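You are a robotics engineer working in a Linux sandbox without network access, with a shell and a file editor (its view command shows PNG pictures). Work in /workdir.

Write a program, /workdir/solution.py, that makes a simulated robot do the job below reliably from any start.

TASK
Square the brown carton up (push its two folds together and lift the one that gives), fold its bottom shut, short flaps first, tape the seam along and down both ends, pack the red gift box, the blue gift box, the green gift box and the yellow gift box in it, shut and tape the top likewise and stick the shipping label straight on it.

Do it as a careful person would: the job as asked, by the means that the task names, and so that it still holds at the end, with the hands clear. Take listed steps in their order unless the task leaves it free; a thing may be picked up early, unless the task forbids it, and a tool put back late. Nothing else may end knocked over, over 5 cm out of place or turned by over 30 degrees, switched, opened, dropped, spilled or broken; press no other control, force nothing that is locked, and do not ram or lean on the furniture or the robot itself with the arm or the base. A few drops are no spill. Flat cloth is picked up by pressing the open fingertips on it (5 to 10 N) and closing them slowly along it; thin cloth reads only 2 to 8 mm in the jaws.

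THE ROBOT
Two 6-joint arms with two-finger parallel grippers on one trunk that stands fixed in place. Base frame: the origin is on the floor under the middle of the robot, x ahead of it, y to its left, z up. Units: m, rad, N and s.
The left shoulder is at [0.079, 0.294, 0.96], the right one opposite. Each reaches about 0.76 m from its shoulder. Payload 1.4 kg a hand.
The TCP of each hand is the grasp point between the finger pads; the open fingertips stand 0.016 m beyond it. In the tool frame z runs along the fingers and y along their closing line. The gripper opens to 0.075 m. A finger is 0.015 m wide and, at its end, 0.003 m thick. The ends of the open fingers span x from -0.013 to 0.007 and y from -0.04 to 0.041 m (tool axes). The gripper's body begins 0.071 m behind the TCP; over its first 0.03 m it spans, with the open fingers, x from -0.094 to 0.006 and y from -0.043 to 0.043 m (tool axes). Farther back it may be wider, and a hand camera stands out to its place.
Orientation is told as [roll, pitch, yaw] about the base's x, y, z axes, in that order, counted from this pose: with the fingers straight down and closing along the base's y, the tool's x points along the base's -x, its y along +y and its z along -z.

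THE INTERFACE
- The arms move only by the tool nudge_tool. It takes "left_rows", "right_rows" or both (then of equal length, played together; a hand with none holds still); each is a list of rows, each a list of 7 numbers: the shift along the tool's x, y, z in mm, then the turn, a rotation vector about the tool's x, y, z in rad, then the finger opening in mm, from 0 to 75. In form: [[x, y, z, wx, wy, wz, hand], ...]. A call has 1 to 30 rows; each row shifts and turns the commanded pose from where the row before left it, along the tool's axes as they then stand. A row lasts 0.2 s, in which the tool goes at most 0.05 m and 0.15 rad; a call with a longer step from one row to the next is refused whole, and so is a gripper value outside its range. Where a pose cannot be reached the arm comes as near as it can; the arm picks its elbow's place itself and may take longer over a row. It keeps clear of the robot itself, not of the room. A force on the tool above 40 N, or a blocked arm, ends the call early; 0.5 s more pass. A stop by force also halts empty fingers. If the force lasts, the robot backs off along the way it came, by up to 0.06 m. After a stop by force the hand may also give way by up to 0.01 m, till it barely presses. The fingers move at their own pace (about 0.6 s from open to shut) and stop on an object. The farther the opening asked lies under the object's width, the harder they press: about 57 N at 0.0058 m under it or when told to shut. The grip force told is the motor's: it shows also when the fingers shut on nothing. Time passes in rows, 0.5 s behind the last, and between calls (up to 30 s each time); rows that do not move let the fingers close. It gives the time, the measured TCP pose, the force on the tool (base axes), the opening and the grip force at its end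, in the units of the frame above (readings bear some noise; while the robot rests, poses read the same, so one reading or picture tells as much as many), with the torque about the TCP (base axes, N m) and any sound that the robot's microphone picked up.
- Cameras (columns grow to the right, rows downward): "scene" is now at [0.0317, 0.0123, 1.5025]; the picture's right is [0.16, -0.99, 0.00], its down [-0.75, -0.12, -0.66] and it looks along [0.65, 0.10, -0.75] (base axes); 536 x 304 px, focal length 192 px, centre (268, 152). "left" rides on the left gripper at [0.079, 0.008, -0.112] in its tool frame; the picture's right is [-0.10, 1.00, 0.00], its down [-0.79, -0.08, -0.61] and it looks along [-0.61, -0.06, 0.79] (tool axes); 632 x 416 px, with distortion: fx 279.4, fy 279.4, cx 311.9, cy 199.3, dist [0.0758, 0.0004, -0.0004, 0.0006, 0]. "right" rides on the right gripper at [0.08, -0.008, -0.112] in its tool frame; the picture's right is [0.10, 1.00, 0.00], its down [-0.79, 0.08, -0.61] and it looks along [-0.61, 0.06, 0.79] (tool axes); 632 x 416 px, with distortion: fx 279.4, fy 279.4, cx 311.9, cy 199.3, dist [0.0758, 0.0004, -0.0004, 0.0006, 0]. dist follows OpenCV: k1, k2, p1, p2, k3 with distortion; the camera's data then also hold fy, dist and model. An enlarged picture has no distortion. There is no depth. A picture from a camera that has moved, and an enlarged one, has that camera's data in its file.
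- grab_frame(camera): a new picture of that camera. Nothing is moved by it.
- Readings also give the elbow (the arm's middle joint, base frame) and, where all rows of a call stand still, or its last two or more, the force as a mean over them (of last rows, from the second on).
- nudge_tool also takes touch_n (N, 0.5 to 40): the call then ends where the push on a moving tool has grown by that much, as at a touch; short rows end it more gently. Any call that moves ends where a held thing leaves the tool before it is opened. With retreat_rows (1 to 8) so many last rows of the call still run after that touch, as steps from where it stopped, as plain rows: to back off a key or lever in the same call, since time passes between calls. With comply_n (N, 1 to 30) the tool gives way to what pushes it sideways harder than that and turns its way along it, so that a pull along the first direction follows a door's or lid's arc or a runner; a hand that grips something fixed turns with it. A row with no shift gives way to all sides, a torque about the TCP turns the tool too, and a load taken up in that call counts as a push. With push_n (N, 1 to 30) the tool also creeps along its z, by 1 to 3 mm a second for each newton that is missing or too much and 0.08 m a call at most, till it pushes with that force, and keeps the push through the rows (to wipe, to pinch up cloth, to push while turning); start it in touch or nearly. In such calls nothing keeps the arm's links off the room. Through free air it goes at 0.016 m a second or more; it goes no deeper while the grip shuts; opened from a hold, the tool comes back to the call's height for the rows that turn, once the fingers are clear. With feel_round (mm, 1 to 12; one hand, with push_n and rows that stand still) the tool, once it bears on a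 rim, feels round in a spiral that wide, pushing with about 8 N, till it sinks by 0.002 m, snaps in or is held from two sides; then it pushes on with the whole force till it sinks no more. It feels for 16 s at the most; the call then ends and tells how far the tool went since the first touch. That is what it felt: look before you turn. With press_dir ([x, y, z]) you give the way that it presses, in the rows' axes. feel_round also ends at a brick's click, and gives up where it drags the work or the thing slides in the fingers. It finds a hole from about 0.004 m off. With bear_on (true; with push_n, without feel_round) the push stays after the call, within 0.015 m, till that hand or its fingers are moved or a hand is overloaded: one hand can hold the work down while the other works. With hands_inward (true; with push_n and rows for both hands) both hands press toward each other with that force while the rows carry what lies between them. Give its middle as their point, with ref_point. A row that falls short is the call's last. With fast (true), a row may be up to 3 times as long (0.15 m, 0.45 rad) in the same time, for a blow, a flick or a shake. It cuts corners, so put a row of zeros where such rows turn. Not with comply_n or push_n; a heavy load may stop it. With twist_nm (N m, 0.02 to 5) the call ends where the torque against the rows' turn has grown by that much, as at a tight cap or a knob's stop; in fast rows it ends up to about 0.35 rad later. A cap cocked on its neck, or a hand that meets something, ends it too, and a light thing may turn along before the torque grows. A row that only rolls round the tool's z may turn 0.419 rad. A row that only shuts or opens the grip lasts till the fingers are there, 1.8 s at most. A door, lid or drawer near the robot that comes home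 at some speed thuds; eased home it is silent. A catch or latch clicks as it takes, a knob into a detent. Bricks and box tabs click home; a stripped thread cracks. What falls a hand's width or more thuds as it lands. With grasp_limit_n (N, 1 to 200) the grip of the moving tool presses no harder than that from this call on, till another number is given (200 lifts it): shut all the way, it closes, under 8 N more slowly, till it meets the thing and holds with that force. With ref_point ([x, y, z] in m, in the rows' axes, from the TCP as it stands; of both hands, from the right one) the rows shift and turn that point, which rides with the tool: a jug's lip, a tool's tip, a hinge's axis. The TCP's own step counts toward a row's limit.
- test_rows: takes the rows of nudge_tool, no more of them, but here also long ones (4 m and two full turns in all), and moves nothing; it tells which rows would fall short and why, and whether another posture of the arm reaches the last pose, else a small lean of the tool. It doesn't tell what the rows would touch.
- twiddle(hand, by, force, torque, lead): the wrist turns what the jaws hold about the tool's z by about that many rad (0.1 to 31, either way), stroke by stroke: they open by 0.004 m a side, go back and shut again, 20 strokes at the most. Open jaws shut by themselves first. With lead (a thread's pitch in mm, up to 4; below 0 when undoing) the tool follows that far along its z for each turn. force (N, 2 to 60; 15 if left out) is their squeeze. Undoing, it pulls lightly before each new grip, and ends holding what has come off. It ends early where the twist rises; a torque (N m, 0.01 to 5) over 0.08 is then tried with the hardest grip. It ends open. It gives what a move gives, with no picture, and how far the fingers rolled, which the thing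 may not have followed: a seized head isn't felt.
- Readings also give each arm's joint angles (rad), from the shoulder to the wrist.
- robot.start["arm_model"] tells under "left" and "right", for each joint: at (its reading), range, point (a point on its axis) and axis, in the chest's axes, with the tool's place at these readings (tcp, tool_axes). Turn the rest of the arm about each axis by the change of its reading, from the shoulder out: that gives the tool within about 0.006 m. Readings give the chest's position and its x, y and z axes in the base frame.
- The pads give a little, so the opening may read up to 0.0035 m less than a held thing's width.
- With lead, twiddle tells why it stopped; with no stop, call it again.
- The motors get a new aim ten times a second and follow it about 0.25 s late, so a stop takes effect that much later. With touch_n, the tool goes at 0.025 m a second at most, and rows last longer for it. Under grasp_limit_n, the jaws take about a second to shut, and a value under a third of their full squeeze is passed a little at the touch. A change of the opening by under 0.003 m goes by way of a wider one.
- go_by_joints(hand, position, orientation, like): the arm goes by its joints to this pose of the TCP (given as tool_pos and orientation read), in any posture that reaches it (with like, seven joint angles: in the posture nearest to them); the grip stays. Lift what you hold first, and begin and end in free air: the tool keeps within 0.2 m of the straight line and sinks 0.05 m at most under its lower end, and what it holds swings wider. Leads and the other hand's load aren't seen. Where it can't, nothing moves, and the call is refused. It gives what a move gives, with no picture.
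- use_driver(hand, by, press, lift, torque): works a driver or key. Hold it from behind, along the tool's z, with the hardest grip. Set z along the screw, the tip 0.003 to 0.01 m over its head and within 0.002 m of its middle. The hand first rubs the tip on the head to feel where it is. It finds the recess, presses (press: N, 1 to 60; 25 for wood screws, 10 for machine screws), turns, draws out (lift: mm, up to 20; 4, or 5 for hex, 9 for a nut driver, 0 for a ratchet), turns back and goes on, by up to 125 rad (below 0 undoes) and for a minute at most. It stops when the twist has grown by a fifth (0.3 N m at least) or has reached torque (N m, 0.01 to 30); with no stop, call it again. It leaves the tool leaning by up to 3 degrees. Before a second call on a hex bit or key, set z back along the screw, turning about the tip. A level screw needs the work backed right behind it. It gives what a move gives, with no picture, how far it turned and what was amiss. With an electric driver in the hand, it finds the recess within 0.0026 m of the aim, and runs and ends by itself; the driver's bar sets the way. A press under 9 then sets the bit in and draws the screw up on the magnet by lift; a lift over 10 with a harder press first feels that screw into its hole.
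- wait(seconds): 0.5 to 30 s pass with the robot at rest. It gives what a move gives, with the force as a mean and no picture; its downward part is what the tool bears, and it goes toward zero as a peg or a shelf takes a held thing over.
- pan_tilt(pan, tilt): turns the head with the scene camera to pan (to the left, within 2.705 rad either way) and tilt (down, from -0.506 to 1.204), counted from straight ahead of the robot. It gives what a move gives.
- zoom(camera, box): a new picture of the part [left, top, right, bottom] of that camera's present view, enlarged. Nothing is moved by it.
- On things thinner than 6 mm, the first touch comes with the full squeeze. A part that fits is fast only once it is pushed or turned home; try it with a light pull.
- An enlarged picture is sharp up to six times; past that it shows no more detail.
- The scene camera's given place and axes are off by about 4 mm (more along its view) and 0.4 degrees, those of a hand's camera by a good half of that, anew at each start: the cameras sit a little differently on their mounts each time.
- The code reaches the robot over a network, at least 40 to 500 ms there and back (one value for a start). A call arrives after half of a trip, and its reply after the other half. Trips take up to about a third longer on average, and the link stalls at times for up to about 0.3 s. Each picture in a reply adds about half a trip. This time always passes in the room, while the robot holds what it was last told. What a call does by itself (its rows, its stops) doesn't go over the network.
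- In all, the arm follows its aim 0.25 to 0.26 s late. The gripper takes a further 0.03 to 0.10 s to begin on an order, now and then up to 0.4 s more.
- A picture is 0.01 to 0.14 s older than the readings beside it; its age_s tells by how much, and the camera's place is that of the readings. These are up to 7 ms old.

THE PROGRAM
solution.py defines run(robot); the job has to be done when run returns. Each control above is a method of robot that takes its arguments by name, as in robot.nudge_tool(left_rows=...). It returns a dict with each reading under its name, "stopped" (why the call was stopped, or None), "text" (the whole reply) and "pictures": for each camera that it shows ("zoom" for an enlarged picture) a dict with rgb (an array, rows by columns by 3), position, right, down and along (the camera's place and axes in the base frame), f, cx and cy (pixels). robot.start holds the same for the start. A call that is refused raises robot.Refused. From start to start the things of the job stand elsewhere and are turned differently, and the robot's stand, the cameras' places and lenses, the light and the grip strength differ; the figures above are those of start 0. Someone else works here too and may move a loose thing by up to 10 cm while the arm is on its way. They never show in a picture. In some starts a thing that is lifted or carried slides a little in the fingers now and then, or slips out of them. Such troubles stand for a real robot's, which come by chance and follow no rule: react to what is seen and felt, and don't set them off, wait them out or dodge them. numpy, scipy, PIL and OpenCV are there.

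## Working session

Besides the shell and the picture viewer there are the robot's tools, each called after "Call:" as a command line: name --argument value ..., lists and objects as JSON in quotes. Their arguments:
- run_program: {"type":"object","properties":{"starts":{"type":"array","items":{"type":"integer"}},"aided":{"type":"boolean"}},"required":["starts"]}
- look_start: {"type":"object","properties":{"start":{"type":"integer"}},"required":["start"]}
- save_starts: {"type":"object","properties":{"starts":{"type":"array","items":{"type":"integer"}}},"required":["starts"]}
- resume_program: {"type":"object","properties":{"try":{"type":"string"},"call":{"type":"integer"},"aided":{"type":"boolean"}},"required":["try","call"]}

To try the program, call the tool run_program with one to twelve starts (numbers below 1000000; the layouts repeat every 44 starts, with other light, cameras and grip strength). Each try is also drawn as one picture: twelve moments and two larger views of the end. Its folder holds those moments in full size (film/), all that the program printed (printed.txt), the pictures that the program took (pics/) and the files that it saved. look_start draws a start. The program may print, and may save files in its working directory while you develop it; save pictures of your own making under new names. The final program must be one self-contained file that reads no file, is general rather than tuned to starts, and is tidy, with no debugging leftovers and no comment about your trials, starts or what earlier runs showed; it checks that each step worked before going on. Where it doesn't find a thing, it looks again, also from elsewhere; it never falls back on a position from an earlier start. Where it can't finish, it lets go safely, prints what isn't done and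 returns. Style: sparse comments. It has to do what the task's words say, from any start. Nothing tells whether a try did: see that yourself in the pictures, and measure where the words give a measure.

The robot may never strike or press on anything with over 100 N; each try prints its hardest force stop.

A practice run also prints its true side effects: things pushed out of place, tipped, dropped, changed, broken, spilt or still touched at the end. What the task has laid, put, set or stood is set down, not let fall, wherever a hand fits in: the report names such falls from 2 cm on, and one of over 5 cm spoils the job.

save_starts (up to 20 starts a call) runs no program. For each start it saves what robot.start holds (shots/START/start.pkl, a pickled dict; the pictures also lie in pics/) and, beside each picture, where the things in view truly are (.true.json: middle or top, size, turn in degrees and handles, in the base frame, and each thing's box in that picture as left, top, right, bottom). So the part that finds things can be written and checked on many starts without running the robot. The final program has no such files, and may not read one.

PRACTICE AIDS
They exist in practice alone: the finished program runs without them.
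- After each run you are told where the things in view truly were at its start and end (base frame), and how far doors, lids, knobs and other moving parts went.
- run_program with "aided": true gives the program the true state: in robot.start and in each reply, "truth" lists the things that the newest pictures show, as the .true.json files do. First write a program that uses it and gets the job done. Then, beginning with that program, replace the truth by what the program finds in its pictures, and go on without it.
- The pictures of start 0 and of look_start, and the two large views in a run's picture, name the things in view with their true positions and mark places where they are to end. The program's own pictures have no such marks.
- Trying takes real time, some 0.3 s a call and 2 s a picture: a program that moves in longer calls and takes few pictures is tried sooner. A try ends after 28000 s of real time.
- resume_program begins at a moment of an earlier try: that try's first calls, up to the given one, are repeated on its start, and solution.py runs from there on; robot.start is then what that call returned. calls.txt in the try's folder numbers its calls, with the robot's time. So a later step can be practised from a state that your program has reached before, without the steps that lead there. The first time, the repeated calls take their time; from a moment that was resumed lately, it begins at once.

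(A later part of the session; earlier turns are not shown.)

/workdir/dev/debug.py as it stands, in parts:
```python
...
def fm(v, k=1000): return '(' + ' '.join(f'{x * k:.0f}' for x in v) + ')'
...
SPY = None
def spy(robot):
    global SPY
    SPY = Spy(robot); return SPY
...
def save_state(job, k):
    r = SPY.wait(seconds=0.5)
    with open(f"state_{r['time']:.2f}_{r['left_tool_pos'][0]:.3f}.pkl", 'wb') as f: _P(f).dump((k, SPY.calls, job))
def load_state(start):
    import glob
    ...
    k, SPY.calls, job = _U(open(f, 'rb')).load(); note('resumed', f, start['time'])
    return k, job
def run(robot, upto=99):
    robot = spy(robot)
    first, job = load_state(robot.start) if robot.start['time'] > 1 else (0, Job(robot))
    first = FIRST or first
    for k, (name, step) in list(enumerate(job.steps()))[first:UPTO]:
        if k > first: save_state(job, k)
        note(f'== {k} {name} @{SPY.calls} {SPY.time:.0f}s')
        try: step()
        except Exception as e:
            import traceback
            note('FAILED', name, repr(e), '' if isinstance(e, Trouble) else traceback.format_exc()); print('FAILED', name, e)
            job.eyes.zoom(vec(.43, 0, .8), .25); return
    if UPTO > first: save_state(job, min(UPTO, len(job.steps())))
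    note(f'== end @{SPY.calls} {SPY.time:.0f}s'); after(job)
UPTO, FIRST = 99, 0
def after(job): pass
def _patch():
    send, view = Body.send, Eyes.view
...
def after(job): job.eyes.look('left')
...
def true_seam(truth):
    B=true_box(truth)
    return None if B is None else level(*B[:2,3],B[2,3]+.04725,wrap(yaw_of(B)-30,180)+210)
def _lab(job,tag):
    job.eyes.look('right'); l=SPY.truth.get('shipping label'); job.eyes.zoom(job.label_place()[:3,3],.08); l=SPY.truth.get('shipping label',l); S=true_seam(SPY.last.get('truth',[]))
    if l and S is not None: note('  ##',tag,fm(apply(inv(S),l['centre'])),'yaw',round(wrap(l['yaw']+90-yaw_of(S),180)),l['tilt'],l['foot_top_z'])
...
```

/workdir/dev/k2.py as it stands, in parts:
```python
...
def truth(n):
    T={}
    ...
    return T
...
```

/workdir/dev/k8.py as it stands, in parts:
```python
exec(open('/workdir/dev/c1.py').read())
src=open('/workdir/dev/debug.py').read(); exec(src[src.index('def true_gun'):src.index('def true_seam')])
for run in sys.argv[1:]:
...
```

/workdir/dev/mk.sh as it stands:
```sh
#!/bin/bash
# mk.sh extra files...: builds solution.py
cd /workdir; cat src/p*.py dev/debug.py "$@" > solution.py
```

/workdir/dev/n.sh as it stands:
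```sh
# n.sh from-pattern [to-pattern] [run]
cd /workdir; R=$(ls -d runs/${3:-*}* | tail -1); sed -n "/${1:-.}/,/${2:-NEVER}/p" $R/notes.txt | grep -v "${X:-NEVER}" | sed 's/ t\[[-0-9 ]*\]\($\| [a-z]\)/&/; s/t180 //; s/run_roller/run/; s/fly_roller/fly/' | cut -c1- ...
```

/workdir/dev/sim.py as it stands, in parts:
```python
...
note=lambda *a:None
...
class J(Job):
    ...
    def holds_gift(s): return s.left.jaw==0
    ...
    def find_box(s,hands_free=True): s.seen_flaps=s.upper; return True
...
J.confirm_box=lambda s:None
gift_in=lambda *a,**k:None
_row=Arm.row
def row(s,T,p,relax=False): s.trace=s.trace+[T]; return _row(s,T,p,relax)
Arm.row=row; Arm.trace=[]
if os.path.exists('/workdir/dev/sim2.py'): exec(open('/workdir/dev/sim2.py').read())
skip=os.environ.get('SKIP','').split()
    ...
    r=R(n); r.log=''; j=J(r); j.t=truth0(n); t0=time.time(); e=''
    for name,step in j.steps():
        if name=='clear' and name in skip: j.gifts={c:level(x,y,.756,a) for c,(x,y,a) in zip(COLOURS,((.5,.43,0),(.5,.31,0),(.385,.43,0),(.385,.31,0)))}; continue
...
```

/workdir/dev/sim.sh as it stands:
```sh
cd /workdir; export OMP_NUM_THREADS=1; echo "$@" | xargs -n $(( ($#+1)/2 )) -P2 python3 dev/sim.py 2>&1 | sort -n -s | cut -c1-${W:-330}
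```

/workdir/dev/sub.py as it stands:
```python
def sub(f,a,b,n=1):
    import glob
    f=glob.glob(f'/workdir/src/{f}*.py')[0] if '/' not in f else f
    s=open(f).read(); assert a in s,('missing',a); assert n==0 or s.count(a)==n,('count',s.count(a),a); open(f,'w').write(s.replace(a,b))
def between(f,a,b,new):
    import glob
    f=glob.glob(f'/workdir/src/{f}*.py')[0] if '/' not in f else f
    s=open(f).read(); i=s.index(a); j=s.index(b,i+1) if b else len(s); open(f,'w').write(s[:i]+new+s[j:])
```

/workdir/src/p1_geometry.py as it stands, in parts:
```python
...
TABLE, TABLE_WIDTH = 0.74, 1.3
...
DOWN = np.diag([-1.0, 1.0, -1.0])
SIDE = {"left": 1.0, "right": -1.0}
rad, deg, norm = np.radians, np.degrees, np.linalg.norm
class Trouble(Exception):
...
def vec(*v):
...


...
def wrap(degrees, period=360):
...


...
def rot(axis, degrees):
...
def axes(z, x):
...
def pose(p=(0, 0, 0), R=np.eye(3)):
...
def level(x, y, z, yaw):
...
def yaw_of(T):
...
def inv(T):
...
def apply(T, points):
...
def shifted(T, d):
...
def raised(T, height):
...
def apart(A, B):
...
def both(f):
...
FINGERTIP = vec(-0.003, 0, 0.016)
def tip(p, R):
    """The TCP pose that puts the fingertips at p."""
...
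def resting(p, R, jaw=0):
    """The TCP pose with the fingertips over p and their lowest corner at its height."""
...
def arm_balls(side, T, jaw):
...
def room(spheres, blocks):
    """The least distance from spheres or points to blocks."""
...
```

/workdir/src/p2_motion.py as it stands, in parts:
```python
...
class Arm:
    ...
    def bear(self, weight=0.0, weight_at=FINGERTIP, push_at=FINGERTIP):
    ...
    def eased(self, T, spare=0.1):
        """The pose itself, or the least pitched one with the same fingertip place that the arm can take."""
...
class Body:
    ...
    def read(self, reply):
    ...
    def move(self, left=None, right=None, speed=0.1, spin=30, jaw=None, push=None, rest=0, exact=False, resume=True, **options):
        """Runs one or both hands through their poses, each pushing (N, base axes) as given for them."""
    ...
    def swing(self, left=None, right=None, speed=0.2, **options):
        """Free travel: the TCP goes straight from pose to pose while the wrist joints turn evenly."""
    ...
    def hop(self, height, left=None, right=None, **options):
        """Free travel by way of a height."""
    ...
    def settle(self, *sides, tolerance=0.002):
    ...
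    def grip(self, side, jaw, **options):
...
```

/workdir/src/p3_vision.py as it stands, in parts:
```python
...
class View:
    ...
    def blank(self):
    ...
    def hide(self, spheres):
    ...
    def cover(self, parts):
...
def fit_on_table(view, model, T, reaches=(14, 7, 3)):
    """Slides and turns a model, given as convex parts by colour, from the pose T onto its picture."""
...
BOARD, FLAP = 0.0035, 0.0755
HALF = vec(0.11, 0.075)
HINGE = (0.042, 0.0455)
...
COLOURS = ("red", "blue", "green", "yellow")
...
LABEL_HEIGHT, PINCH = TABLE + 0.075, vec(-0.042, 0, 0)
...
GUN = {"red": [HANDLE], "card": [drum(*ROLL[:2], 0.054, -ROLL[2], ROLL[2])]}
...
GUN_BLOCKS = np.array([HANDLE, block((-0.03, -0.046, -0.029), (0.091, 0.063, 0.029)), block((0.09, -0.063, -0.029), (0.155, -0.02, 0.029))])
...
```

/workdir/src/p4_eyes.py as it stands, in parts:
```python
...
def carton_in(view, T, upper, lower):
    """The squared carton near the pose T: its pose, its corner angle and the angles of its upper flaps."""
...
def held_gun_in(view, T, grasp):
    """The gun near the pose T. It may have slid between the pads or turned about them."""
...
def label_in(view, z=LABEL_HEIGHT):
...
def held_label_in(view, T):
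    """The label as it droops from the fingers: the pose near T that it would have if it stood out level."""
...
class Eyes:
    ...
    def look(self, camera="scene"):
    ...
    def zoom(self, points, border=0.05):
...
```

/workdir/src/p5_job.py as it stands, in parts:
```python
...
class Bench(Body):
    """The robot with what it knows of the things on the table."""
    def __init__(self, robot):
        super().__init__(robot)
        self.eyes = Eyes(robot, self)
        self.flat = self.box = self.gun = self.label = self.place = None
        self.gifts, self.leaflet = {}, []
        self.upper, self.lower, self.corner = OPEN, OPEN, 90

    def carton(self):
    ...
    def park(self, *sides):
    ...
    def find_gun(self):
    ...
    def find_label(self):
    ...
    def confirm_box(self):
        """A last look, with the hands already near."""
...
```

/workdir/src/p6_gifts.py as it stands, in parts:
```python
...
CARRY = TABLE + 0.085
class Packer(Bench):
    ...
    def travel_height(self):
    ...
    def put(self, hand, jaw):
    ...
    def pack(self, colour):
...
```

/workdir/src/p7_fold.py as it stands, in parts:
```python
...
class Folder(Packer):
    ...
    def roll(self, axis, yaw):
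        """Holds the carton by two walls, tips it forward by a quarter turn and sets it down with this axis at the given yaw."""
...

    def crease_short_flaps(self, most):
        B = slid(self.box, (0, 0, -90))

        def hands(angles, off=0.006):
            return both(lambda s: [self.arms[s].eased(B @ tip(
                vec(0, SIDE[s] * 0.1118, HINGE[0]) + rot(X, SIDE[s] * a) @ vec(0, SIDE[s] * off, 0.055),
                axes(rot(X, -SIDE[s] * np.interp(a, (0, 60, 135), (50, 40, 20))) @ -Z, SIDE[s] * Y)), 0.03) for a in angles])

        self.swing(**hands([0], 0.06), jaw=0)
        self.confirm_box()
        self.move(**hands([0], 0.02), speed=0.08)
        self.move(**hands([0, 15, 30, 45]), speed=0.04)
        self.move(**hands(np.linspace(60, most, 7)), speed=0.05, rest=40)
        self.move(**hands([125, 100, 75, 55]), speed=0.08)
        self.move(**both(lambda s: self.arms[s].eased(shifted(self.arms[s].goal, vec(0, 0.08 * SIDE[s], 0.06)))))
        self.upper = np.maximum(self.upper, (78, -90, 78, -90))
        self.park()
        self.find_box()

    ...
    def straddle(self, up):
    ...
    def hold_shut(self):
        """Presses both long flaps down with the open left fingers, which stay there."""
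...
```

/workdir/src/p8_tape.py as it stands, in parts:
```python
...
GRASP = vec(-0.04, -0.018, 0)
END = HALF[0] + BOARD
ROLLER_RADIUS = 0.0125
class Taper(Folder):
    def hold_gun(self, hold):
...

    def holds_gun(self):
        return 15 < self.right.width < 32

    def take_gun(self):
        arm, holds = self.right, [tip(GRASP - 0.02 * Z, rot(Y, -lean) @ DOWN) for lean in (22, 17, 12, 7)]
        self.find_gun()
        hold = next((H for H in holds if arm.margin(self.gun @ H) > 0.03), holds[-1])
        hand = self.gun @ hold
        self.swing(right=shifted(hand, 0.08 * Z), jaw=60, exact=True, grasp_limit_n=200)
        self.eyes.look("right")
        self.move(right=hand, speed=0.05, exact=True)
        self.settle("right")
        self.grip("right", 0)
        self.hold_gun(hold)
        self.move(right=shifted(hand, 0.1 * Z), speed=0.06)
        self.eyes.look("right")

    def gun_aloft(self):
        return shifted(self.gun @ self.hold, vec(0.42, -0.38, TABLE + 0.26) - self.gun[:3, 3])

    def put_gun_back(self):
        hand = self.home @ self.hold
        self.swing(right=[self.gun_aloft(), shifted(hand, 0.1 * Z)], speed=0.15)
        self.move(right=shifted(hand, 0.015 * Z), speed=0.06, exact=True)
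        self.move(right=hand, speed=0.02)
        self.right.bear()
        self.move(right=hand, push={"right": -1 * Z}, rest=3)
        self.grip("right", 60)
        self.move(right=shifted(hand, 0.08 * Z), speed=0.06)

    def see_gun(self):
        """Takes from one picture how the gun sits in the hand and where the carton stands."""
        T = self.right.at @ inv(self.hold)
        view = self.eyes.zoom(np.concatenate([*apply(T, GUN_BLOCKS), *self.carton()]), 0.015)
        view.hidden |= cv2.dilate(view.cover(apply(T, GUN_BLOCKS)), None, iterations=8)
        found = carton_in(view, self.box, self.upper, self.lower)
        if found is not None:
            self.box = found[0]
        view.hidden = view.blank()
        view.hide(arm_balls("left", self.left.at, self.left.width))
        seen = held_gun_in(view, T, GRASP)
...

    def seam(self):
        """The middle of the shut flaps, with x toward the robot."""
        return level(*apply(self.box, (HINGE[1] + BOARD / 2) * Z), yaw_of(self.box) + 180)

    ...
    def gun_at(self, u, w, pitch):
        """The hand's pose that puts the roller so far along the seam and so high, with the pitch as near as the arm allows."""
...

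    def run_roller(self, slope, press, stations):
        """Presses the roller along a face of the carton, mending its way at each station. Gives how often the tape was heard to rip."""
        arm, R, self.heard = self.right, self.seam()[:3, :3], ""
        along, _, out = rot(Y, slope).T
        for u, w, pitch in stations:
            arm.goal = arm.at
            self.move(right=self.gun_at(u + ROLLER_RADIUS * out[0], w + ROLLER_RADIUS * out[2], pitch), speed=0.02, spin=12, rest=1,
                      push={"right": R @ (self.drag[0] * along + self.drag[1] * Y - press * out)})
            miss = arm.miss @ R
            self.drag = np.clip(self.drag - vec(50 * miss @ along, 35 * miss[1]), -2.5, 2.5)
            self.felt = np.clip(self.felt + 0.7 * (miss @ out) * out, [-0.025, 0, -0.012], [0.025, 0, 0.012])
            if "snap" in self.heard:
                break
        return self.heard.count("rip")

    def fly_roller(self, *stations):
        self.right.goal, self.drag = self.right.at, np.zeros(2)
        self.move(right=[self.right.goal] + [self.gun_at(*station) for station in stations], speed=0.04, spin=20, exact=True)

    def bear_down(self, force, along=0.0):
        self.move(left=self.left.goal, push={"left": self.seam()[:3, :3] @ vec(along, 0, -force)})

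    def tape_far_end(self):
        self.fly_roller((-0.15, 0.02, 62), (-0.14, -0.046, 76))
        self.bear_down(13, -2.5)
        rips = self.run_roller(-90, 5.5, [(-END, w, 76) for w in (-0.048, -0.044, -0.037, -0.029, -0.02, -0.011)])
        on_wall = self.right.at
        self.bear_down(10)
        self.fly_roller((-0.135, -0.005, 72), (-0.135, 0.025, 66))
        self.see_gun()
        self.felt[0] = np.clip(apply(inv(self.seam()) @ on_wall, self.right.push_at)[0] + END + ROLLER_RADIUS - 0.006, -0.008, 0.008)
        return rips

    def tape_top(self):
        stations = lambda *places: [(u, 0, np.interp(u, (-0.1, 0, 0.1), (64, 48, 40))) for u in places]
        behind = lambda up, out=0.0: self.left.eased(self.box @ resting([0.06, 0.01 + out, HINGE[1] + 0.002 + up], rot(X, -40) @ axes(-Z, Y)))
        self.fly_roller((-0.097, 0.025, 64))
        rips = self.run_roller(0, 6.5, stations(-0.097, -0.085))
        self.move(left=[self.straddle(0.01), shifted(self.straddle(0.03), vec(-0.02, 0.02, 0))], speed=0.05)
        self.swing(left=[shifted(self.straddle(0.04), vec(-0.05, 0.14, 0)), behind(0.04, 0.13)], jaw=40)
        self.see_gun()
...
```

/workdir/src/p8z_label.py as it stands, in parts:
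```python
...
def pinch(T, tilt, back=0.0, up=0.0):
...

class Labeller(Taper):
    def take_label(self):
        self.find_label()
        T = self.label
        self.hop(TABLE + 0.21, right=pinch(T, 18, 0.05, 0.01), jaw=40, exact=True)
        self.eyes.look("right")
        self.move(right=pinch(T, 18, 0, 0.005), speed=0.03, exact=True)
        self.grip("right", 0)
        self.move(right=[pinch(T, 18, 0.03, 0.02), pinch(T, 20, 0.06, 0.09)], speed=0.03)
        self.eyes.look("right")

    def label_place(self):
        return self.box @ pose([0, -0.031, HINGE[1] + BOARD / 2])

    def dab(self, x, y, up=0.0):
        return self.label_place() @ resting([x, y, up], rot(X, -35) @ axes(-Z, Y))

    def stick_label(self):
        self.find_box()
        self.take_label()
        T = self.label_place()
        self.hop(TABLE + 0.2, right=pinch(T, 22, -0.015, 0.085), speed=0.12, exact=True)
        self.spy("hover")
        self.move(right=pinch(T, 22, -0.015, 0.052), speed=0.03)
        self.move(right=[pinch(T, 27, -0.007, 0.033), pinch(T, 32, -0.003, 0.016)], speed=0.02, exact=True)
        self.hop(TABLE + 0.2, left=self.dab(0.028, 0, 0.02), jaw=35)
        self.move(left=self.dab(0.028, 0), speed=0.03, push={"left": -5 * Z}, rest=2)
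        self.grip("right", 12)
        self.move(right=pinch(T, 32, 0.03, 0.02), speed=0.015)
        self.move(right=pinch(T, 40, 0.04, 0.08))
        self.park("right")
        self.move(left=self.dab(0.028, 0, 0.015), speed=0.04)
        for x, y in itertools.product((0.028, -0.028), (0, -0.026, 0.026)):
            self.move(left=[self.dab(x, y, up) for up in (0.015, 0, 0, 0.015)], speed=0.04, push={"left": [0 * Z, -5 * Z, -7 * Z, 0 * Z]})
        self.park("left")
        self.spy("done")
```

```bash
cd /workdir && python3 - <<'EOF'
exec(open('dev/sub.py').read())
between('p8','    def holds_gun(','    def seam(','''    def holds_gun(self):
        return self.right.jaw < 15 < self.right.width < 32

    def need_gun(self):
        if not self.holds_gun():
            raise Trouble("the tape gun has slipped out of the fingers")

    def take_gun(self):
        arm, holds = self.right, [tip(GRASP - 0.02 * Z, rot(Y, -lean) @ DOWN) for lean in (22, 17, 12, 7, 2, 27, 32)]
        doubted = None
        for _ in range(6):
            self.find_gun()
            if not self.gun_out and apart(self.gun, self.home)[0] > 0.03:
                self.home = self.gun
            hold = next((H for H in holds if arm.margin(self.gun @ H, self.home @ H) > 0.03), holds[0])
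            self.hop(TABLE + 0.12, right=shifted(self.gun @ hold, 0.08 * Z), jaw=60, exact=True, grasp_limit_n=200)
            seen, share = fit_on_table(self.eyes.look("right"), GUN, self.gun, (24, 14, 7, 3))
            if share > 0.66 and apart(seen, self.gun)[0] < 0.02:
                self.gun = seen
            elif doubted is None or apart(doubted, self.gun)[0] > 0.01:
                doubted = self.gun
                self.park("right")
                continue
            self.move(right=shifted(self.gun @ hold, 0.045 * Z), speed=0.05, exact=True)
            self.move(right=self.gun @ hold, speed=0.05, exact=True)
            self.settle("right")
            self.grip("right", 0)
            self.gun_out = True
            if self.holds_gun():
                self.hold_gun(hold)
                self.move(right=shifted(self.gun @ hold, 0.1 * Z), speed=0.06)
            if self.holds_gun():
                return
            arm.bear()
            self.grip("right", 60)
            self.park("right")
        raise Trouble("the tape gun does not come up")

    def gun_aloft(self):
        return shifted(self.home @ self.hold, vec(0.42, -0.38, TABLE + 0.26) - self.home[:3, 3])

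    def put_gun_back(self):
        for _ in range(3):
            if not self.holds_gun():
                self.take_gun()
            hand = self.home @ self.hold
            if self.right.goal[2, 3] > TABLE + 0.16:
                self.swing(right=self.gun_aloft(), speed=0.15)
            self.swing(right=shifted(hand, 0.1 * Z), speed=0.15)
            if self.holds_gun():
                self.move(right=shifted(hand, 0.015 * Z), speed=0.06, exact=True)
                self.move(right=hand, speed=0.02)
            self.right.bear()
            self.move(right=self.right.goal, push={"right": -1 * Z}, rest=3)
            self.grip("right", 60)
            self.move(right=shifted(hand, 0.08 * Z), speed=0.06)
            self.park("right")
            self.gun = self.home
            self.find_gun()
            if np.max(np.divide(apart(self.gun, self.home), (0.028, 18))) < 1:
                self.gun_out = False
                return
        raise Trouble("the tape gun does not lie in its place")

    def see_gun(self):
        """Takes from one picture how the gun sits in the hand and where the carton stands."""
        self.need_gun()
        T = self.right.at @ inv(self.hold)
        view = self.eyes.zoom(np.concatenate([*apply(T, GUN_BLOCKS), *self.carton()]), 0.015)
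        view.hidden |= cv2.dilate(view.cover(apply(T, GUN_BLOCKS)), None, iterations=8)
        found = carton_in(view, self.box, self.upper, self.lower)
        if found is not None:
            self.box = found[0]
        view.hidden = view.blank()
        view.hide(arm_balls("left", self.left.at, self.left.width))
        seen = held_gun_in(view, T, GRASP)
        if seen is not None:
            self.hold_gun(inv(seen) @ self.right.at)

''')
between('p8','    def run_roller(',None,'''    def run_roller(self, slope, press, stations):
        """Presses the roller along a face of the carton, mending its way at each station, until the tape is heard to part."""
        arm, R = self.right, self.seam()[:3, :3]
        along, _, out = rot(Y, slope).T
        for u, w, pitch in stations:
            self.need_gun()
            if "snap" in self.heard:
                return
            arm.goal = arm.at
            self.move(right=self.gun_at(u + ROLLER_RADIUS * out[0], w + ROLLER_RADIUS * out[2], pitch), speed=0.02, spin=12, rest=1,
                      push={"right": R @ (self.drag[0] * along + self.drag[1] * Y - press * out)})
            miss = arm.miss @ R
            self.drag = np.clip(self.drag - vec(50 * miss @ along, 35 * miss[1]), -2.5, 2.5)
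            self.felt = np.clip(self.felt + 0.7 * (miss @ out) * out, [-0.025, 0, -0.012], [0.025, 0, 0.012])

    def need_tape(self, rips):
        """Tape that has taken hold is heard to rip off its roll."""
        heard, self.heard = self.heard, ""
        if "snap" in heard or heard.count("rip") < rips:
            raise Trouble("the tape has parted early" if "snap" in heard else "the tape does not take hold")

    def fly_roller(self, *stations):
        self.right.goal, self.drag = self.right.at, np.zeros(2)
        self.move(right=[self.right.goal] + [self.gun_at(*station) for station in stations], speed=0.04, spin=20, exact=True)

    def bear_down(self, force, along=0.0):
        self.move(left=self.left.goal, push={"left": self.seam()[:3, :3] @ vec(along, 0, -force)})

    def tape_far_end(self):
        self.fly_roller((-0.15, 0.02, 62), (-0.14, -0.046, 76))
        self.bear_down(13, -2.5)
        self.heard = ""
        self.run_roller(-90, 5.5, [(-END, w, 76) for w in (-0.048, -0.044, -0.037, -0.029, -0.02, -0.011)])
        self.need_tape(1)
        on_wall = self.right.at
        self.bear_down(10)
        self.fly_roller((-0.128, 0.008, 75), (-0.13, 0.025, 70))
        self.see_gun()
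        self.felt[0] = np.clip(apply(inv(self.seam()) @ on_wall, self.right.push_at)[0] + END + ROLLER_RADIUS - 0.006, -0.008, 0.008)

    def tape_top(self):
        stations = lambda *places: [(u, 0, np.interp(u, (-0.1, 0, 0.1), (64, 48, 40))) for u in places]
        behind = lambda up, out=0.0: self.left.eased(self.box @ resting([0.06, 0.01 + out, HINGE[1] + 0.002 + up], rot(X, -40) @ axes(-Z, Y)))
        self.fly_roller((-0.097, 0.025, 64))
        self.run_roller(0, 6.5, stations(-0.097, -0.085))
        self.need_tape(0)
        self.move(left=[self.straddle(0.01), shifted(self.straddle(0.03), vec(-0.02, 0.02, 0))], speed=0.05)
        self.swing(left=[shifted(self.straddle(0.04), vec(-0.05, 0.14, 0)), behind(0.04, 0.13)], jaw=40)
        self.see_gun()
        self.felt[0] = 0
        self.run_roller(0, 6.5, stations(*np.linspace(-0.068, 0.04, 7)))
        self.need_tape(2)
        self.move(left=behind(0.02))
        self.move(left=behind(0), push={"left": -8 * Z}, speed=0.04)
        self.see_gun()
        self.run_roller(0, 6.5, stations(0.058, 0.075, 0.09, 0.103))

    def tape_near_end(self):
        self.fly_roller((0.11, 0.02, 38), (0.135, 0.012, 38), (0.135, -0.008, 38))
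        self.bear_down(13, 2)
        self.run_roller(90, 5.5, [(END, w, 38) for w in (-0.006, -0.015, -0.024, -0.033)])
        self.need_tape(1)
        self.run_roller(90, 5.5, [(END, -0.042, 38)] + [(END, -0.05, pitch) for pitch in (38, 46, 50, 54, 58, 62, 66)])
        self.bear_down(12)
        self.fly_roller((0.15, -0.045, 52), (0.15, 0.04, 42))
        if "snap" not in self.heard:
            raise Trouble("the tape is not cut")

    def tape_seam(self):
        self.felt = vec(0, 0, 0.008)
        if not self.left.push.any():
            self.hold_shut()
        self.take_gun()
        self.swing(right=[self.gun_aloft(), self.gun_at(-0.15, 0.04, 55)], speed=0.15, exact=True)
        self.see_gun()
        self.tape_far_end()
        self.tape_top()
        self.tape_near_end()
        self.move(left=shifted(self.left.goal, 0.04 * Z), speed=0.05)
        self.park("left")
        self.move(right=self.gun_at(0, 0.08, 40))

    def lift_gun_off(self):
        """Takes the gun off the carton from wherever it is. Rising, it draws the tape over its blade."""
        u, v, w = apply(inv(self.seam()), self.right.end)
        if abs(v) < 0.08 and w < 0.07:
            self.felt, pitch = np.zeros(3), np.interp(u, (-0.12, 0, 0.12), (72, 52, 42))
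            u += 0.015 * np.sign(u) * (w < 0.005)
            self.fly_roller((u, w + 0.01, pitch), (u, 0.04, pitch), (u, 0.09, 45))
''')
between('p8z','class Labeller',None,'''class Labeller(Taper):
    def room_at_label(self, tilt, blocks):
        return min(room(arm_balls("right", pinch(self.label, tilt, back, 0.008), 40), blocks) for back in (0, 0.04))

    def push_aside(self, distance):
        pusher = lambda y, up=0.0: self.box @ tip([0, y - HALF[1] - 0.008, up], rot(X, 30) @ DOWN)
        self.hop(TABLE + 0.15, right=[pusher(-0.02, 0.07), pusher(-0.02)], jaw=0)
        self.move(right=pusher(distance), speed=0.03, push={"right": 3 * self.box[:3, 1]})
        self.move(right=pusher(distance - 0.02, 0.02), speed=0.05)
        self.box = self.box @ pose(distance * Y)
        self.park()
        self.find_box()

    def take_label(self):
        def ease(tilt):
            margin = self.right.margin(pinch(T, tilt), pinch(T, tilt, 0.04))
            return min(self.room_at_label(tilt, [*self.carton(), *apply(self.gun, GUN_BLOCKS)]) - 0.012, margin / 10 - 0.01, 0)

        self.find_label()
        for _ in range(2):
            if (free := self.room_at_label(18, self.carton())) < 0.008:
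                self.push_aside(0.03 - free)
        T = self.label
        tilt = max((18, 22, 14, 26, 30), key=ease)
        self.hop(TABLE + 0.21, right=pinch(T, tilt, 0.04, 0.01), jaw=40, exact=True, grasp_limit_n=200)
        self.move(right=pinch(T, tilt, 0, 0.005), speed=0.03, exact=True)
        self.settle("right", tolerance=0.004)
        self.grip("right", 0)
        self.move(right=[pinch(T, tilt, 0.03, 0.02), pinch(T, tilt + 2, 0.05, 0.09)], speed=0.03)

    def label_place(self):
        return self.box @ pose([0, -0.027, HINGE[1] + BOARD / 2])

    def dab(self, x, y, up=0.0):
        return self.label_place() @ resting([x, y, up], rot(X, -35) @ axes(-Z, Y))

    def bring_label(self):
        """Brings the label over the carton. Gives the place to aim at, which makes up for how it sits in the fingers."""
        for _ in range(4):
            if not self.label_out:
                self.park()
                self.find_box()
                self.take_label()
                self.label_out = True
            self.hop(TABLE + 0.2, right=pinch(self.label_place(), 22, -0.015, 0.085), speed=0.12, exact=True)
            self.confirm_box()
            meant = level(*self.right.end, yaw_of(self.box)) @ pose(-PINCH)
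            seen = held_label_in(self.eyes.zoom(meant[:3, 3] - 0.03 * Z, 0.09), meant)
            if seen is not None:
                return self.label_place() @ inv(seen) @ meant
            self.label_out = False
        raise Trouble("the label does not come off its feeder")

    def lay_label(self):
        T = self.bring_label()
        self.move(right=[pinch(T, 22, -0.015, up) for up in (0.08, 0.052)], speed=0.03)
        self.move(right=[pinch(T, 27, -0.007, 0.033), pinch(T, 32, -0.003, 0.016)], speed=0.02, exact=True)
        self.hop(TABLE + 0.2, left=self.dab(0.028, 0, 0.02), jaw=35)
        self.move(left=self.dab(0.028, 0), speed=0.03, push={"left": -5 * Z}, rest=2)
        self.grip("right", 12)
        self.label_out = False
        self.move(right=pinch(T, 32, 0.03, 0.02), speed=0.015)
        self.move(right=pinch(T, 40, 0.04, 0.08))
        self.park("right")
        self.move(left=self.dab(0.028, 0, 0.015), speed=0.04)

    def press_label(self):
        self.hop(TABLE + 0.115, left=self.dab(0.028, 0, 0.015), jaw=35)
        for x, y in itertools.product((0.028, -0.028), (0, -0.026, 0.026)):
            self.move(left=[self.dab(x, y, up) for up in (0.015, 0, 0, 0.015)], speed=0.04, push={"left": [0 * Z, -5 * Z, -7 * Z, 0 * Z]})
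        self.park("left")
        self.find_box()
        place = self.label_place()
        seen = label_in(self.eyes.zoom(place[:3, 3], 0.1), place[2, 3])
        if seen is None or np.max(np.divide(apart(seen, place), (0.03, 6))) > 1:
            raise Trouble("the label does not lie straight on the carton")
''')
open('src/p9_job.py','w').write('''

# ---------------------------------------------------------------- the job

class Job(Labeller):
    def steps(self):
        def closing(end, bend):
            return [(f"fold the {end}'s short flaps", lambda: self.crease_short_flaps(bend)),
                    (f"turn the {end}'s seam toward the robot", self.turn_along),
                    (f"fold the {end}'s long flaps", self.fold_long_flaps),
                    (f"tape the {end}", self.tape_seam),
                    (f"put the tape gun back after the {end}", self.put_gun_back)]

        return [("find the things", self.survey), ("make room", self.clear_gifts), ("square the carton", self.square),
                ("stand it bottom up", self.turn_bottom_up), *closing("bottom", 148),
                ("turn the carton over", self.turn_over), ("turn it across", self.turn_across),
                *((f"pack the {colour} gift box", lambda colour=colour: self.pack(colour)) for colour in COLOURS),
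                *closing("top", 130), ("lay the label on", self.lay_label), ("press the label down", self.press_label)]

    def withdraw(self):
        """Sets down what the hands hold, other than the label, and takes them out of the way."""
        if self.holds_gun():
            self.lift_gun_off()
        free = [s for s, busy in zip(SIDE, (self.holds_gift(), self.holds_gun() or self.label_out)) if not busy]
        for s in free:
            arm = self.arms[s]
            arm.bear()
            arm.goal = arm.at
            self.move(**{s: arm.goal}, jaw=np.clip(arm.width + 15, 15, 75), rest=2, grasp_limit_n=200)
        low = [s for s in free if self.arms[s].goal[2, 3] < TABLE + 0.28]
        if low:
            self.move(**{s: self.arms[s].eased(shifted(self.arms[s].goal @ pose(-0.03 * Z), 0.03 * Z)) for s in low}, speed=0.05)
        if free:
            self.park(*free)
        if self.holds_gift():
            self.hop(self.travel_height(), left=raised(self.picked_at, CARRY), speed=0.12)
            self.left.bear()
            self.put(self.picked_at, 75)
        if self.holds_gun():
            self.put_gun_back()
        self.park(*SIDE)

    def attempt(self, name, step, tries=4):
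        for again in range(tries):
            try:
                if again:
                    self.withdraw()
                    if self.box is not None:
                        self.find_box()
                step()
                return True
            except (Trouble, self.robot.Refused) as trouble:
                print(f"Could not {name}: {trouble}.")
        return False


def run(robot):
    job = Job(robot)
    steps = job.steps()
    while steps and job.attempt(*steps[0]):
        steps.pop(0)
    if steps:
        job.attempt("let go", job.withdraw, 1)
        print("Not done:", "; ".join(name for name, _ in steps))
    else:
        print("The carton is packed, taped and labelled.")
''')
sub('p5','''        self.flat = self.box = self.gun = self.label = self.place = None
''','''        self.flat = self.box = self.gun = self.home = self.label = self.place = self.picked_at = None
        self.gun_out = self.label_out = False
''')
sub('p7','''    def crease_short_flaps(self, most):
''','''    def crease_short_flaps(self, most):
        self.park()
        self.find_box()
''')
# dev
between('/workdir/dev/debug.py','def run(robot','UPTO, FIRST','''def run(robot, upto=99):
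    robot = spy(robot)
    first, job = load_state(robot.start) if robot.start['time'] > 1 else (0, Job(robot))
    first = FIRST or first
    for k, (name, step) in list(enumerate(job.steps()))[first:UPTO]:
        if k > first: save_state(job, k)
        note(f'== {k} {name} @{SPY.calls} {SPY.time:.0f}s')
        def noted():
            try: step()
            except Exception as e:
                import traceback
                note('FAILED', name, repr(e), ' '.join(f'{f.name}:{f.lineno}' for f in traceback.extract_tb(e.__traceback__)[1:])); job.eyes.zoom(vec(.43, 0, .8), .25); raise
        if not job.attempt(name, noted, TRIES): job.attempt("let go", job.withdraw, 1); print('GAVE UP at', k); return
    if UPTO > first: save_state(job, min(UPTO, len(job.steps())))
    note(f'== end @{SPY.calls} {SPY.time:.0f}s'); after(job)
TRIES = 3
''')
s=open('dev/debug.py').read(); s=s[:s.index('def _lab(')]+'''_sg=Taper.see_gun
def sg(s):
    _sg(s); s.eyes.look('right'); note('   hold',fm(apply(s.hold,FINGERTIP)),f'{deg(np.arctan2(s.hold[0,2],-s.hold[2,2])):.0f}')
Taper.see_gun=sg
_pl=Labeller.press_label
def pl(job):
    try: _pl(job)
    finally:
        job.eyes.look(); l=SPY.truth.get('shipping label'); S=true_seam(SPY.last.get('truth',[]))
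        if l and S is not None: note('  ## label',fm(apply(inv(S),l['centre'])),'yaw',round(wrap(l['yaw']+90-yaw_of(S),180)),l['tilt'],l['foot_top_z'])
Labeller.press_label=pl
'''
open('dev/debug.py','w').write(s)
s=open('dev/sim.py').read()
s=s.replace("for name,step in j.steps():","for name,(_,step) in zip('survey clear square roll short turn long tape back over across r b g y short2 turn2 long2 tape2 back2 label press'.split(),j.steps()):")
s=s.replace("gift_in=lambda *a,**k:None","gift_in=lambda *a,**k:None\nfit_on_table=lambda v,m,T,r:(T,1)\nheld_label_in=lambda v,T:T\nlabel_in=lambda v,z=0:j.label_place()\nEyes.zoom=lambda *a:None")
open('dev/sim.py','w').write(s)
EOF
SKIP=clear W=900 bash dev/sim.sh 0 2 11 16 18 7
```

```text
0 [ 0.42 -0.07] rbgy 918s 326c cpu9  take_label:34/rfeeder-8 take_label:37/rfeeder2
2 [ 0.42 -0.  ] rbgy 902s 322c cpu8  roll:122/lyellow-1 roll:123/lyellow-5 roll:124/lyellow-3 roll:125/lyellow-1 take_label:34/rfeeder-7 take_label:37/rfeeder3
7 [0.42 0.01] byrbgy 964s 351c cpu8  start_long_flap:234/arms11 take_label:34/rfeeder-8 take_label:37/rfeeder2
11 [0.37 0.08] byrbgy 1003s 364c cpu8  start_long_flap:234/arms11 fly_roller:135/Gfit-4 run_roller:121/Gfit-2 take_label:34/rfeeder-8 take_label:37/rfeeder2
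16 [0.39 0.09] rbgyrbgy 1052s 393c cpu10  park:31/wall-116 raise_fold:47/rgun2 start_long_flap:234/arms11 roll:122/rgun-5 roll:123/rgun-8 roll:124/rgun-6 roll:125/rgun-8 take_label:34/rfeeder-7 take_label:37/rfeeder3
18 [ 0.42 -0.07] rbgy 930s 332c cpu8  park:31/wall-58 take_label:34/rfeeder-7 take_label:37/rfeeder3
```

```bash
cd /workdir && cat > dev/x9.py <<'EOF'
Bench.gun_out=Bench.label_out=False
_ta=Folder.turn_along
def ta(self):
    self.move(**both(lambda s: self.arms[s].eased(shifted(self.arms[s].goal, vec(0, 0.08 * SIDE[s], 0.06))))); self.park(); self.find_box(); _ta(self)
Folder.turn_along=ta
UPTO=7; TRIES=2
def after(job): pass
EOF
bash dev/mk.sh dev/x9.py
```

```text
(no output)
```

Call:
resume_program --try "047_start11" --call 142 --aided true

```text
start 11: the program ran to its end; ended at 388 s after 40 calls; force stops 0; side effects: parcel back bottom is still touched; parcel front bottom is still touched; picture: runs/050_start11/film.png
truly, at the start (base frame, m): brown carton middle [0.419, 0.139, 0.742], turned -79.0 degrees; red gift box middle [0.342, 0.477, 0.756], turned 157.0 degrees; brown carton inside top [0.381, 0.132, 0.818], turned -79.0 degrees; blue gift box middle [0.198, 0.501, 0.756], turned 155.0 degrees; green gift box middle [0.359, 0.362, 0.756], turned 118.0 degrees; yellow gift box middle [0.518, 0.314, 0.756], turned 89.0 degrees; shipping label middle [0.555, -0.182, 0.815], turned -108.0 degrees; brown carton back bottom flap middle [0.365, -0.024, 0.751], turned to 0.0 degrees (shut 90.0, open 0.0); brown carton front bottom flap middle [0.337, 0.124, 0.742], turned to 0.0 degrees (shut 90.0, open 0.0); brown carton left bottom flap middle [0.334, 0.159, 0.748], turned to 0.0 degrees (shut 90.0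, open 0.0); brown carton back wall middle [0.447, -0.008, 0.751], turned to 178.0 degrees (shut 90.0, open 0.0); brown carton left wall middle [0.413, 0.174, 0.748], turned to 2.0 degrees (shut 90.0, open 0.0); brown carton back top flap middle [0.53, 0.008, 0.751], turned to 0.0 degrees (shut 90.0, open 0.0); brown carton front top flap middle [0.502, 0.155, 0.742], turned to 0.0 degrees (shut 90.0, open 0.0); brown carton left top flap middle [0.491, 0.189, 0.748], turned to 0.0 degrees (shut 90.0, open 0.0); label feeder middle [0.58, -0.19, 0.777], turned -108.0 degrees
truly, at the end (base frame, m): brown carton middle [0.391, 0.07, 0.861], turned -162.0 degrees; red gift box middle [0.276, 0.415, 0.756], turned 60.0 degrees; blue gift box middle [0.198, 0.501, 0.756], turned 155.0 degrees; green gift box middle [0.47, 0.444, 0.756], turned 91.0 degrees; yellow gift box middle [0.518, 0.315, 0.756], turned 89.0 degrees; shipping label middle [0.555, -0.182, 0.815], turned -108.0 degrees; brown carton front bottom flap middle [0.403, 0.033, 0.909], turned to 87.0 degrees (shut 90.0, open 0.0); brown carton back bottom flap middle [0.42, -0.042, 0.907], turned to 90.3 degrees (shut 90.0, open 0.0); brown carton right bottom flap middle [0.341, -0.028, 0.903], turned to 90.0 degrees (shut 90.0, open 0.0); brown carton left bottom flap middle [0.481, 0.019, 0.903], turned to 90.0 degrees (shut 90.0, open 0.0); brown carton back wall middle [0.431, -0.079, 0.861], turned to 92.6 degrees (shut 90.0, open 0.0); brown carton right wall middle [0.304, -0.038, 0.861], turned to 87.4 degrees (shut 90.0, open 0.0); brown carton left wall middle [0.518, 0.029, 0.861], turned to 87.4 degrees (shut 90.0, open 0.0); brown carton front top flap middle [0.391, 0.07, 0.778], turned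 to 0.3 degrees (shut 90.0, open 0.0); brown carton back top flap middle [0.431, -0.078, 0.778], turned to 1.4 degrees (shut 90.0, open 0.0); brown carton right top flap middle [0.304, -0.038, 0.781], turned to -0.0 degrees (shut 90.0, open 0.0)
truly, parts that move: brown carton back bottom flap turns from 90 (shut) to 0 (open) degrees: 0 at the start, -2.3 to 90.3 on the way, 90.3 at the end; brown carton front bottom flap turns from 90 (shut) to 0 (open) degrees: 0 at the start, -4.3 to 87 on the way, 87 at the end; brown carton left bottom flap turns from 90 (shut) to 0 (open) degrees: 0 at the start, 0 to 138.7 on the way, 90 at the end; brown carton back wall turns from 90 (shut) to 0 (open) degrees: 178 at the start, 45 to 178 on the way, 92.6 at the end; brown carton left wall turns from 90 (shut) to 0 (open) degrees: 2 at the start, 2 to 135 on the way, 87.4 at the end; brown carton back top flap turns from 90 (shut) to 0 (open) degrees: 0 at the start, -0.9 to 2.8 on the way, 1.4 at the end; brown carton front top flap turns from 90 (shut) to 0 (open) degrees: 0 at the start, 0 to 9.4 on the way, 0.3 at the end; brown carton left top flap turns from 90 (shut) to 0 (open) degrees: 0 at the start, -1.8 to 1.8 on the way, -1.3 at the end
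```

```bash
cd /workdir; W=190 bash dev/n.sh
```

```text
resumed /workdir/runs/047_start11/state_280.00_0.362.pkl 280.0
== 5 turn the bottom's seam toward the robot @142 280s
 #143 ta:1889 l(363 199 997) e(1 -1 -3) F(-2 -1 -2) w0 r(410 -92 995) e(-3 -1 -4) F(2 0 -0) w0 B(395 53 861) y105 w87 b[83 - -2 -2]
 #144 park:875 l(346 359 1164) e(0 -1 -1) F(-1 -0 -2) w0 r(343 -359 1163) e(-2 1 -1) F(2 -0 1) w0 B(394 53 861) y105 w87 b[83 - -2 -2]
   box True (393 49 861) 106 c88 (80 -1 80 -1) | B(395 54 861) y106 w87 b[83 79 -2 -2]
 #146 turn_box:1286 r(316 24 1003) e(-2 -3 -9) F(-2 -2 -1) w46 B(396 54 861) y106 w87 b[83 79 -2 -2]
 #148 turn_box:1288 r(317 26 957) e(-2 -1 -1) F(0 0 0) w46 B(395 53 861) y105 w87 b[83 79 -2 -2]
 #149 turn_box:1289 r(317 26 957) e(-2 -1 -1) F(0 0 0) w3 B(394 52 862) y105 w87 b[83 79 -1 -1]
 #151 turn_box:1290 r(381 67 959) e(3 2 1) F(2 1 3) w3 B(409 -4 863) y17 t179 w87 b[83 79 -0 -1]
 #152 turn_box:1292 r(381 67 959) e(3 2 1) F(0 2 1) w45 B(410 -5 861) y17 w87 b[83 79 -0 -1]
 #153 turn_box:1293 r(381 68 1015) e(3 3 3) F(-2 -3 -2) w45 B(410 -5 861) y17 w87 b[83 79 -0 -1]
 #154 park:875 r(344 -361 1162) e(-1 -1 -2) F(-0 0 -2) w45 B(411 -6 861) y16 b[- 79 -0 -1]
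   box True (408 -10 861) 18 c87 (80 -1 80 -0) | B(411 -6 861) y17 w87 b[- 79 -0 -1]
== 6 fold the bottom's long flaps @156 314s
 #158 start_long_flap:1362 l(456 28 1003) e(1 2 -3) F(1 1 -0) w0 r(521 -97 1001) e(-1 -1 -5) F(-1 1 -1) w0 B(410 -5 861) y17 w87 b[83 79 -0 -1]
 #160 start_long_flap:1364 l(455 30 896) e(3 -7 5) F(1 -2 3) w0 B(411 -5 861) y17 w87 b[104 106 -0 -1]
 #161 fold_long_flap:1342 r(501 -46 999) e(-4 -1 -1) F(5 -2 0) w0 B(411 -5 861) y17 w87 b[104 106 -0 -1]
 #162 fold_long_flap:1343 r(504 -46 979) e(-1 -1 -3) F(0 -1 10) w0 B(411 -4 861) y17 w87 b[104 106 -0 1]
 #163 fold_long_flap:1345 r(490 -1 963) e(0 -5 1) F(2 -2 6) w0 B(410 -3 861) y17 w87 b[104 106 -0 38]
 #164 start_long_flap:1366 l(455 31 1006) e(2 -1 0) F(0 -0 -1) w0 B(409 -3 861) y17 w87 b[83 88 -0 38]
 #166 start_long_flap:1367 l(342 92 1002) e(-1 0 -4) F(2 0 1) w0 B(409 -3 861) y17 w87 b[83 88 -0 40]
 #167 fold_long_flap:1345 r(480 27 907) e(-2 -0 -4) F(0 -0 4) w0 B(410 -4 861) y17 w87 b[90 90 -0 89]
 #168 crease_long_flap:1355 r(488 7 972) e(-1 1 -3) F(-0 0 -2) w0 B(410 -4 861) y17 w88 b[85 89 -0 50]
 #169 fold_long_flaps:1383 r(472 -25 972) e(1 3 5) F(2 -0 -0) w0 B(410 -4 861) y17 w88 b[85 89 -0 50]
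 #170 fold_long_flaps:1384 r(465 -28 910) e(-6 -3 -2) F(0 -2 10) w0 B(410 -4 861) y17 w87 b[90 90 -0 90]
   box True (408 -10 861) 18 c87 (90 -1 90 90) | B(410 -4 861) y17 w87 b[90 90 -0 90]
 #172 fold_long_flap:1342 l(359 43 999) e(-1 1 -1) F(-3 1 -1) w0 B(410 -4 861) y17 w87 b[90 90 -0 90]
 #173 fold_long_flap:1343 l(361 45 981) e(1 2 -1) F(-1 1 11) w0 B(410 -4 861) y17 w87 b[90 90 2 90]
 #175 fold_long_flap:1345 l(385 -29 911) e(2 1 1) F(-0 3 6) w0 B(410 -4 861) y17 w87 b[90 90 87 90]
 #176 crease_long_flap:1355 l(376 -12 974) e(-1 -3 -0) F(-1 -0 -2) w0 B(410 -4 861) y17 w87 b[90 90 49 90]
 #177 hold_shut:1374 l(402 -13 983) e(-1 -2 -3) F(-2 1 -1) w75 B(410 -1 861) y17 w87 b[90 90 49 90]
 #178 hold_shut:1375 l(403 -9 916) e(-0 2 -1) F(-1 1 11) w75 B(411 -5 861) y16 w87 b[90 90 87 90]
 #179 fold_long_flaps:1389 r(462 -179 961) e(1 -1 -6) F(-3 0 -2) w0 B(411 -4 861) y16 w87 b[90 90 87 90]
 #180 park:875 r(344 -358 1164) e(-2 2 -0) F(2 0 2) w0 B(411 -4 861) y16 w87 b[90 90 87 90]
   box True (408 -9 861) 18 c88 (90 90 90 90) | B(411 -4 861) y16 w87 b[90 90 87 90]
== end @182 388s
```

```bash
cd /workdir && bash dev/mk.sh dev/x7.py
```

```text
(no output)
```

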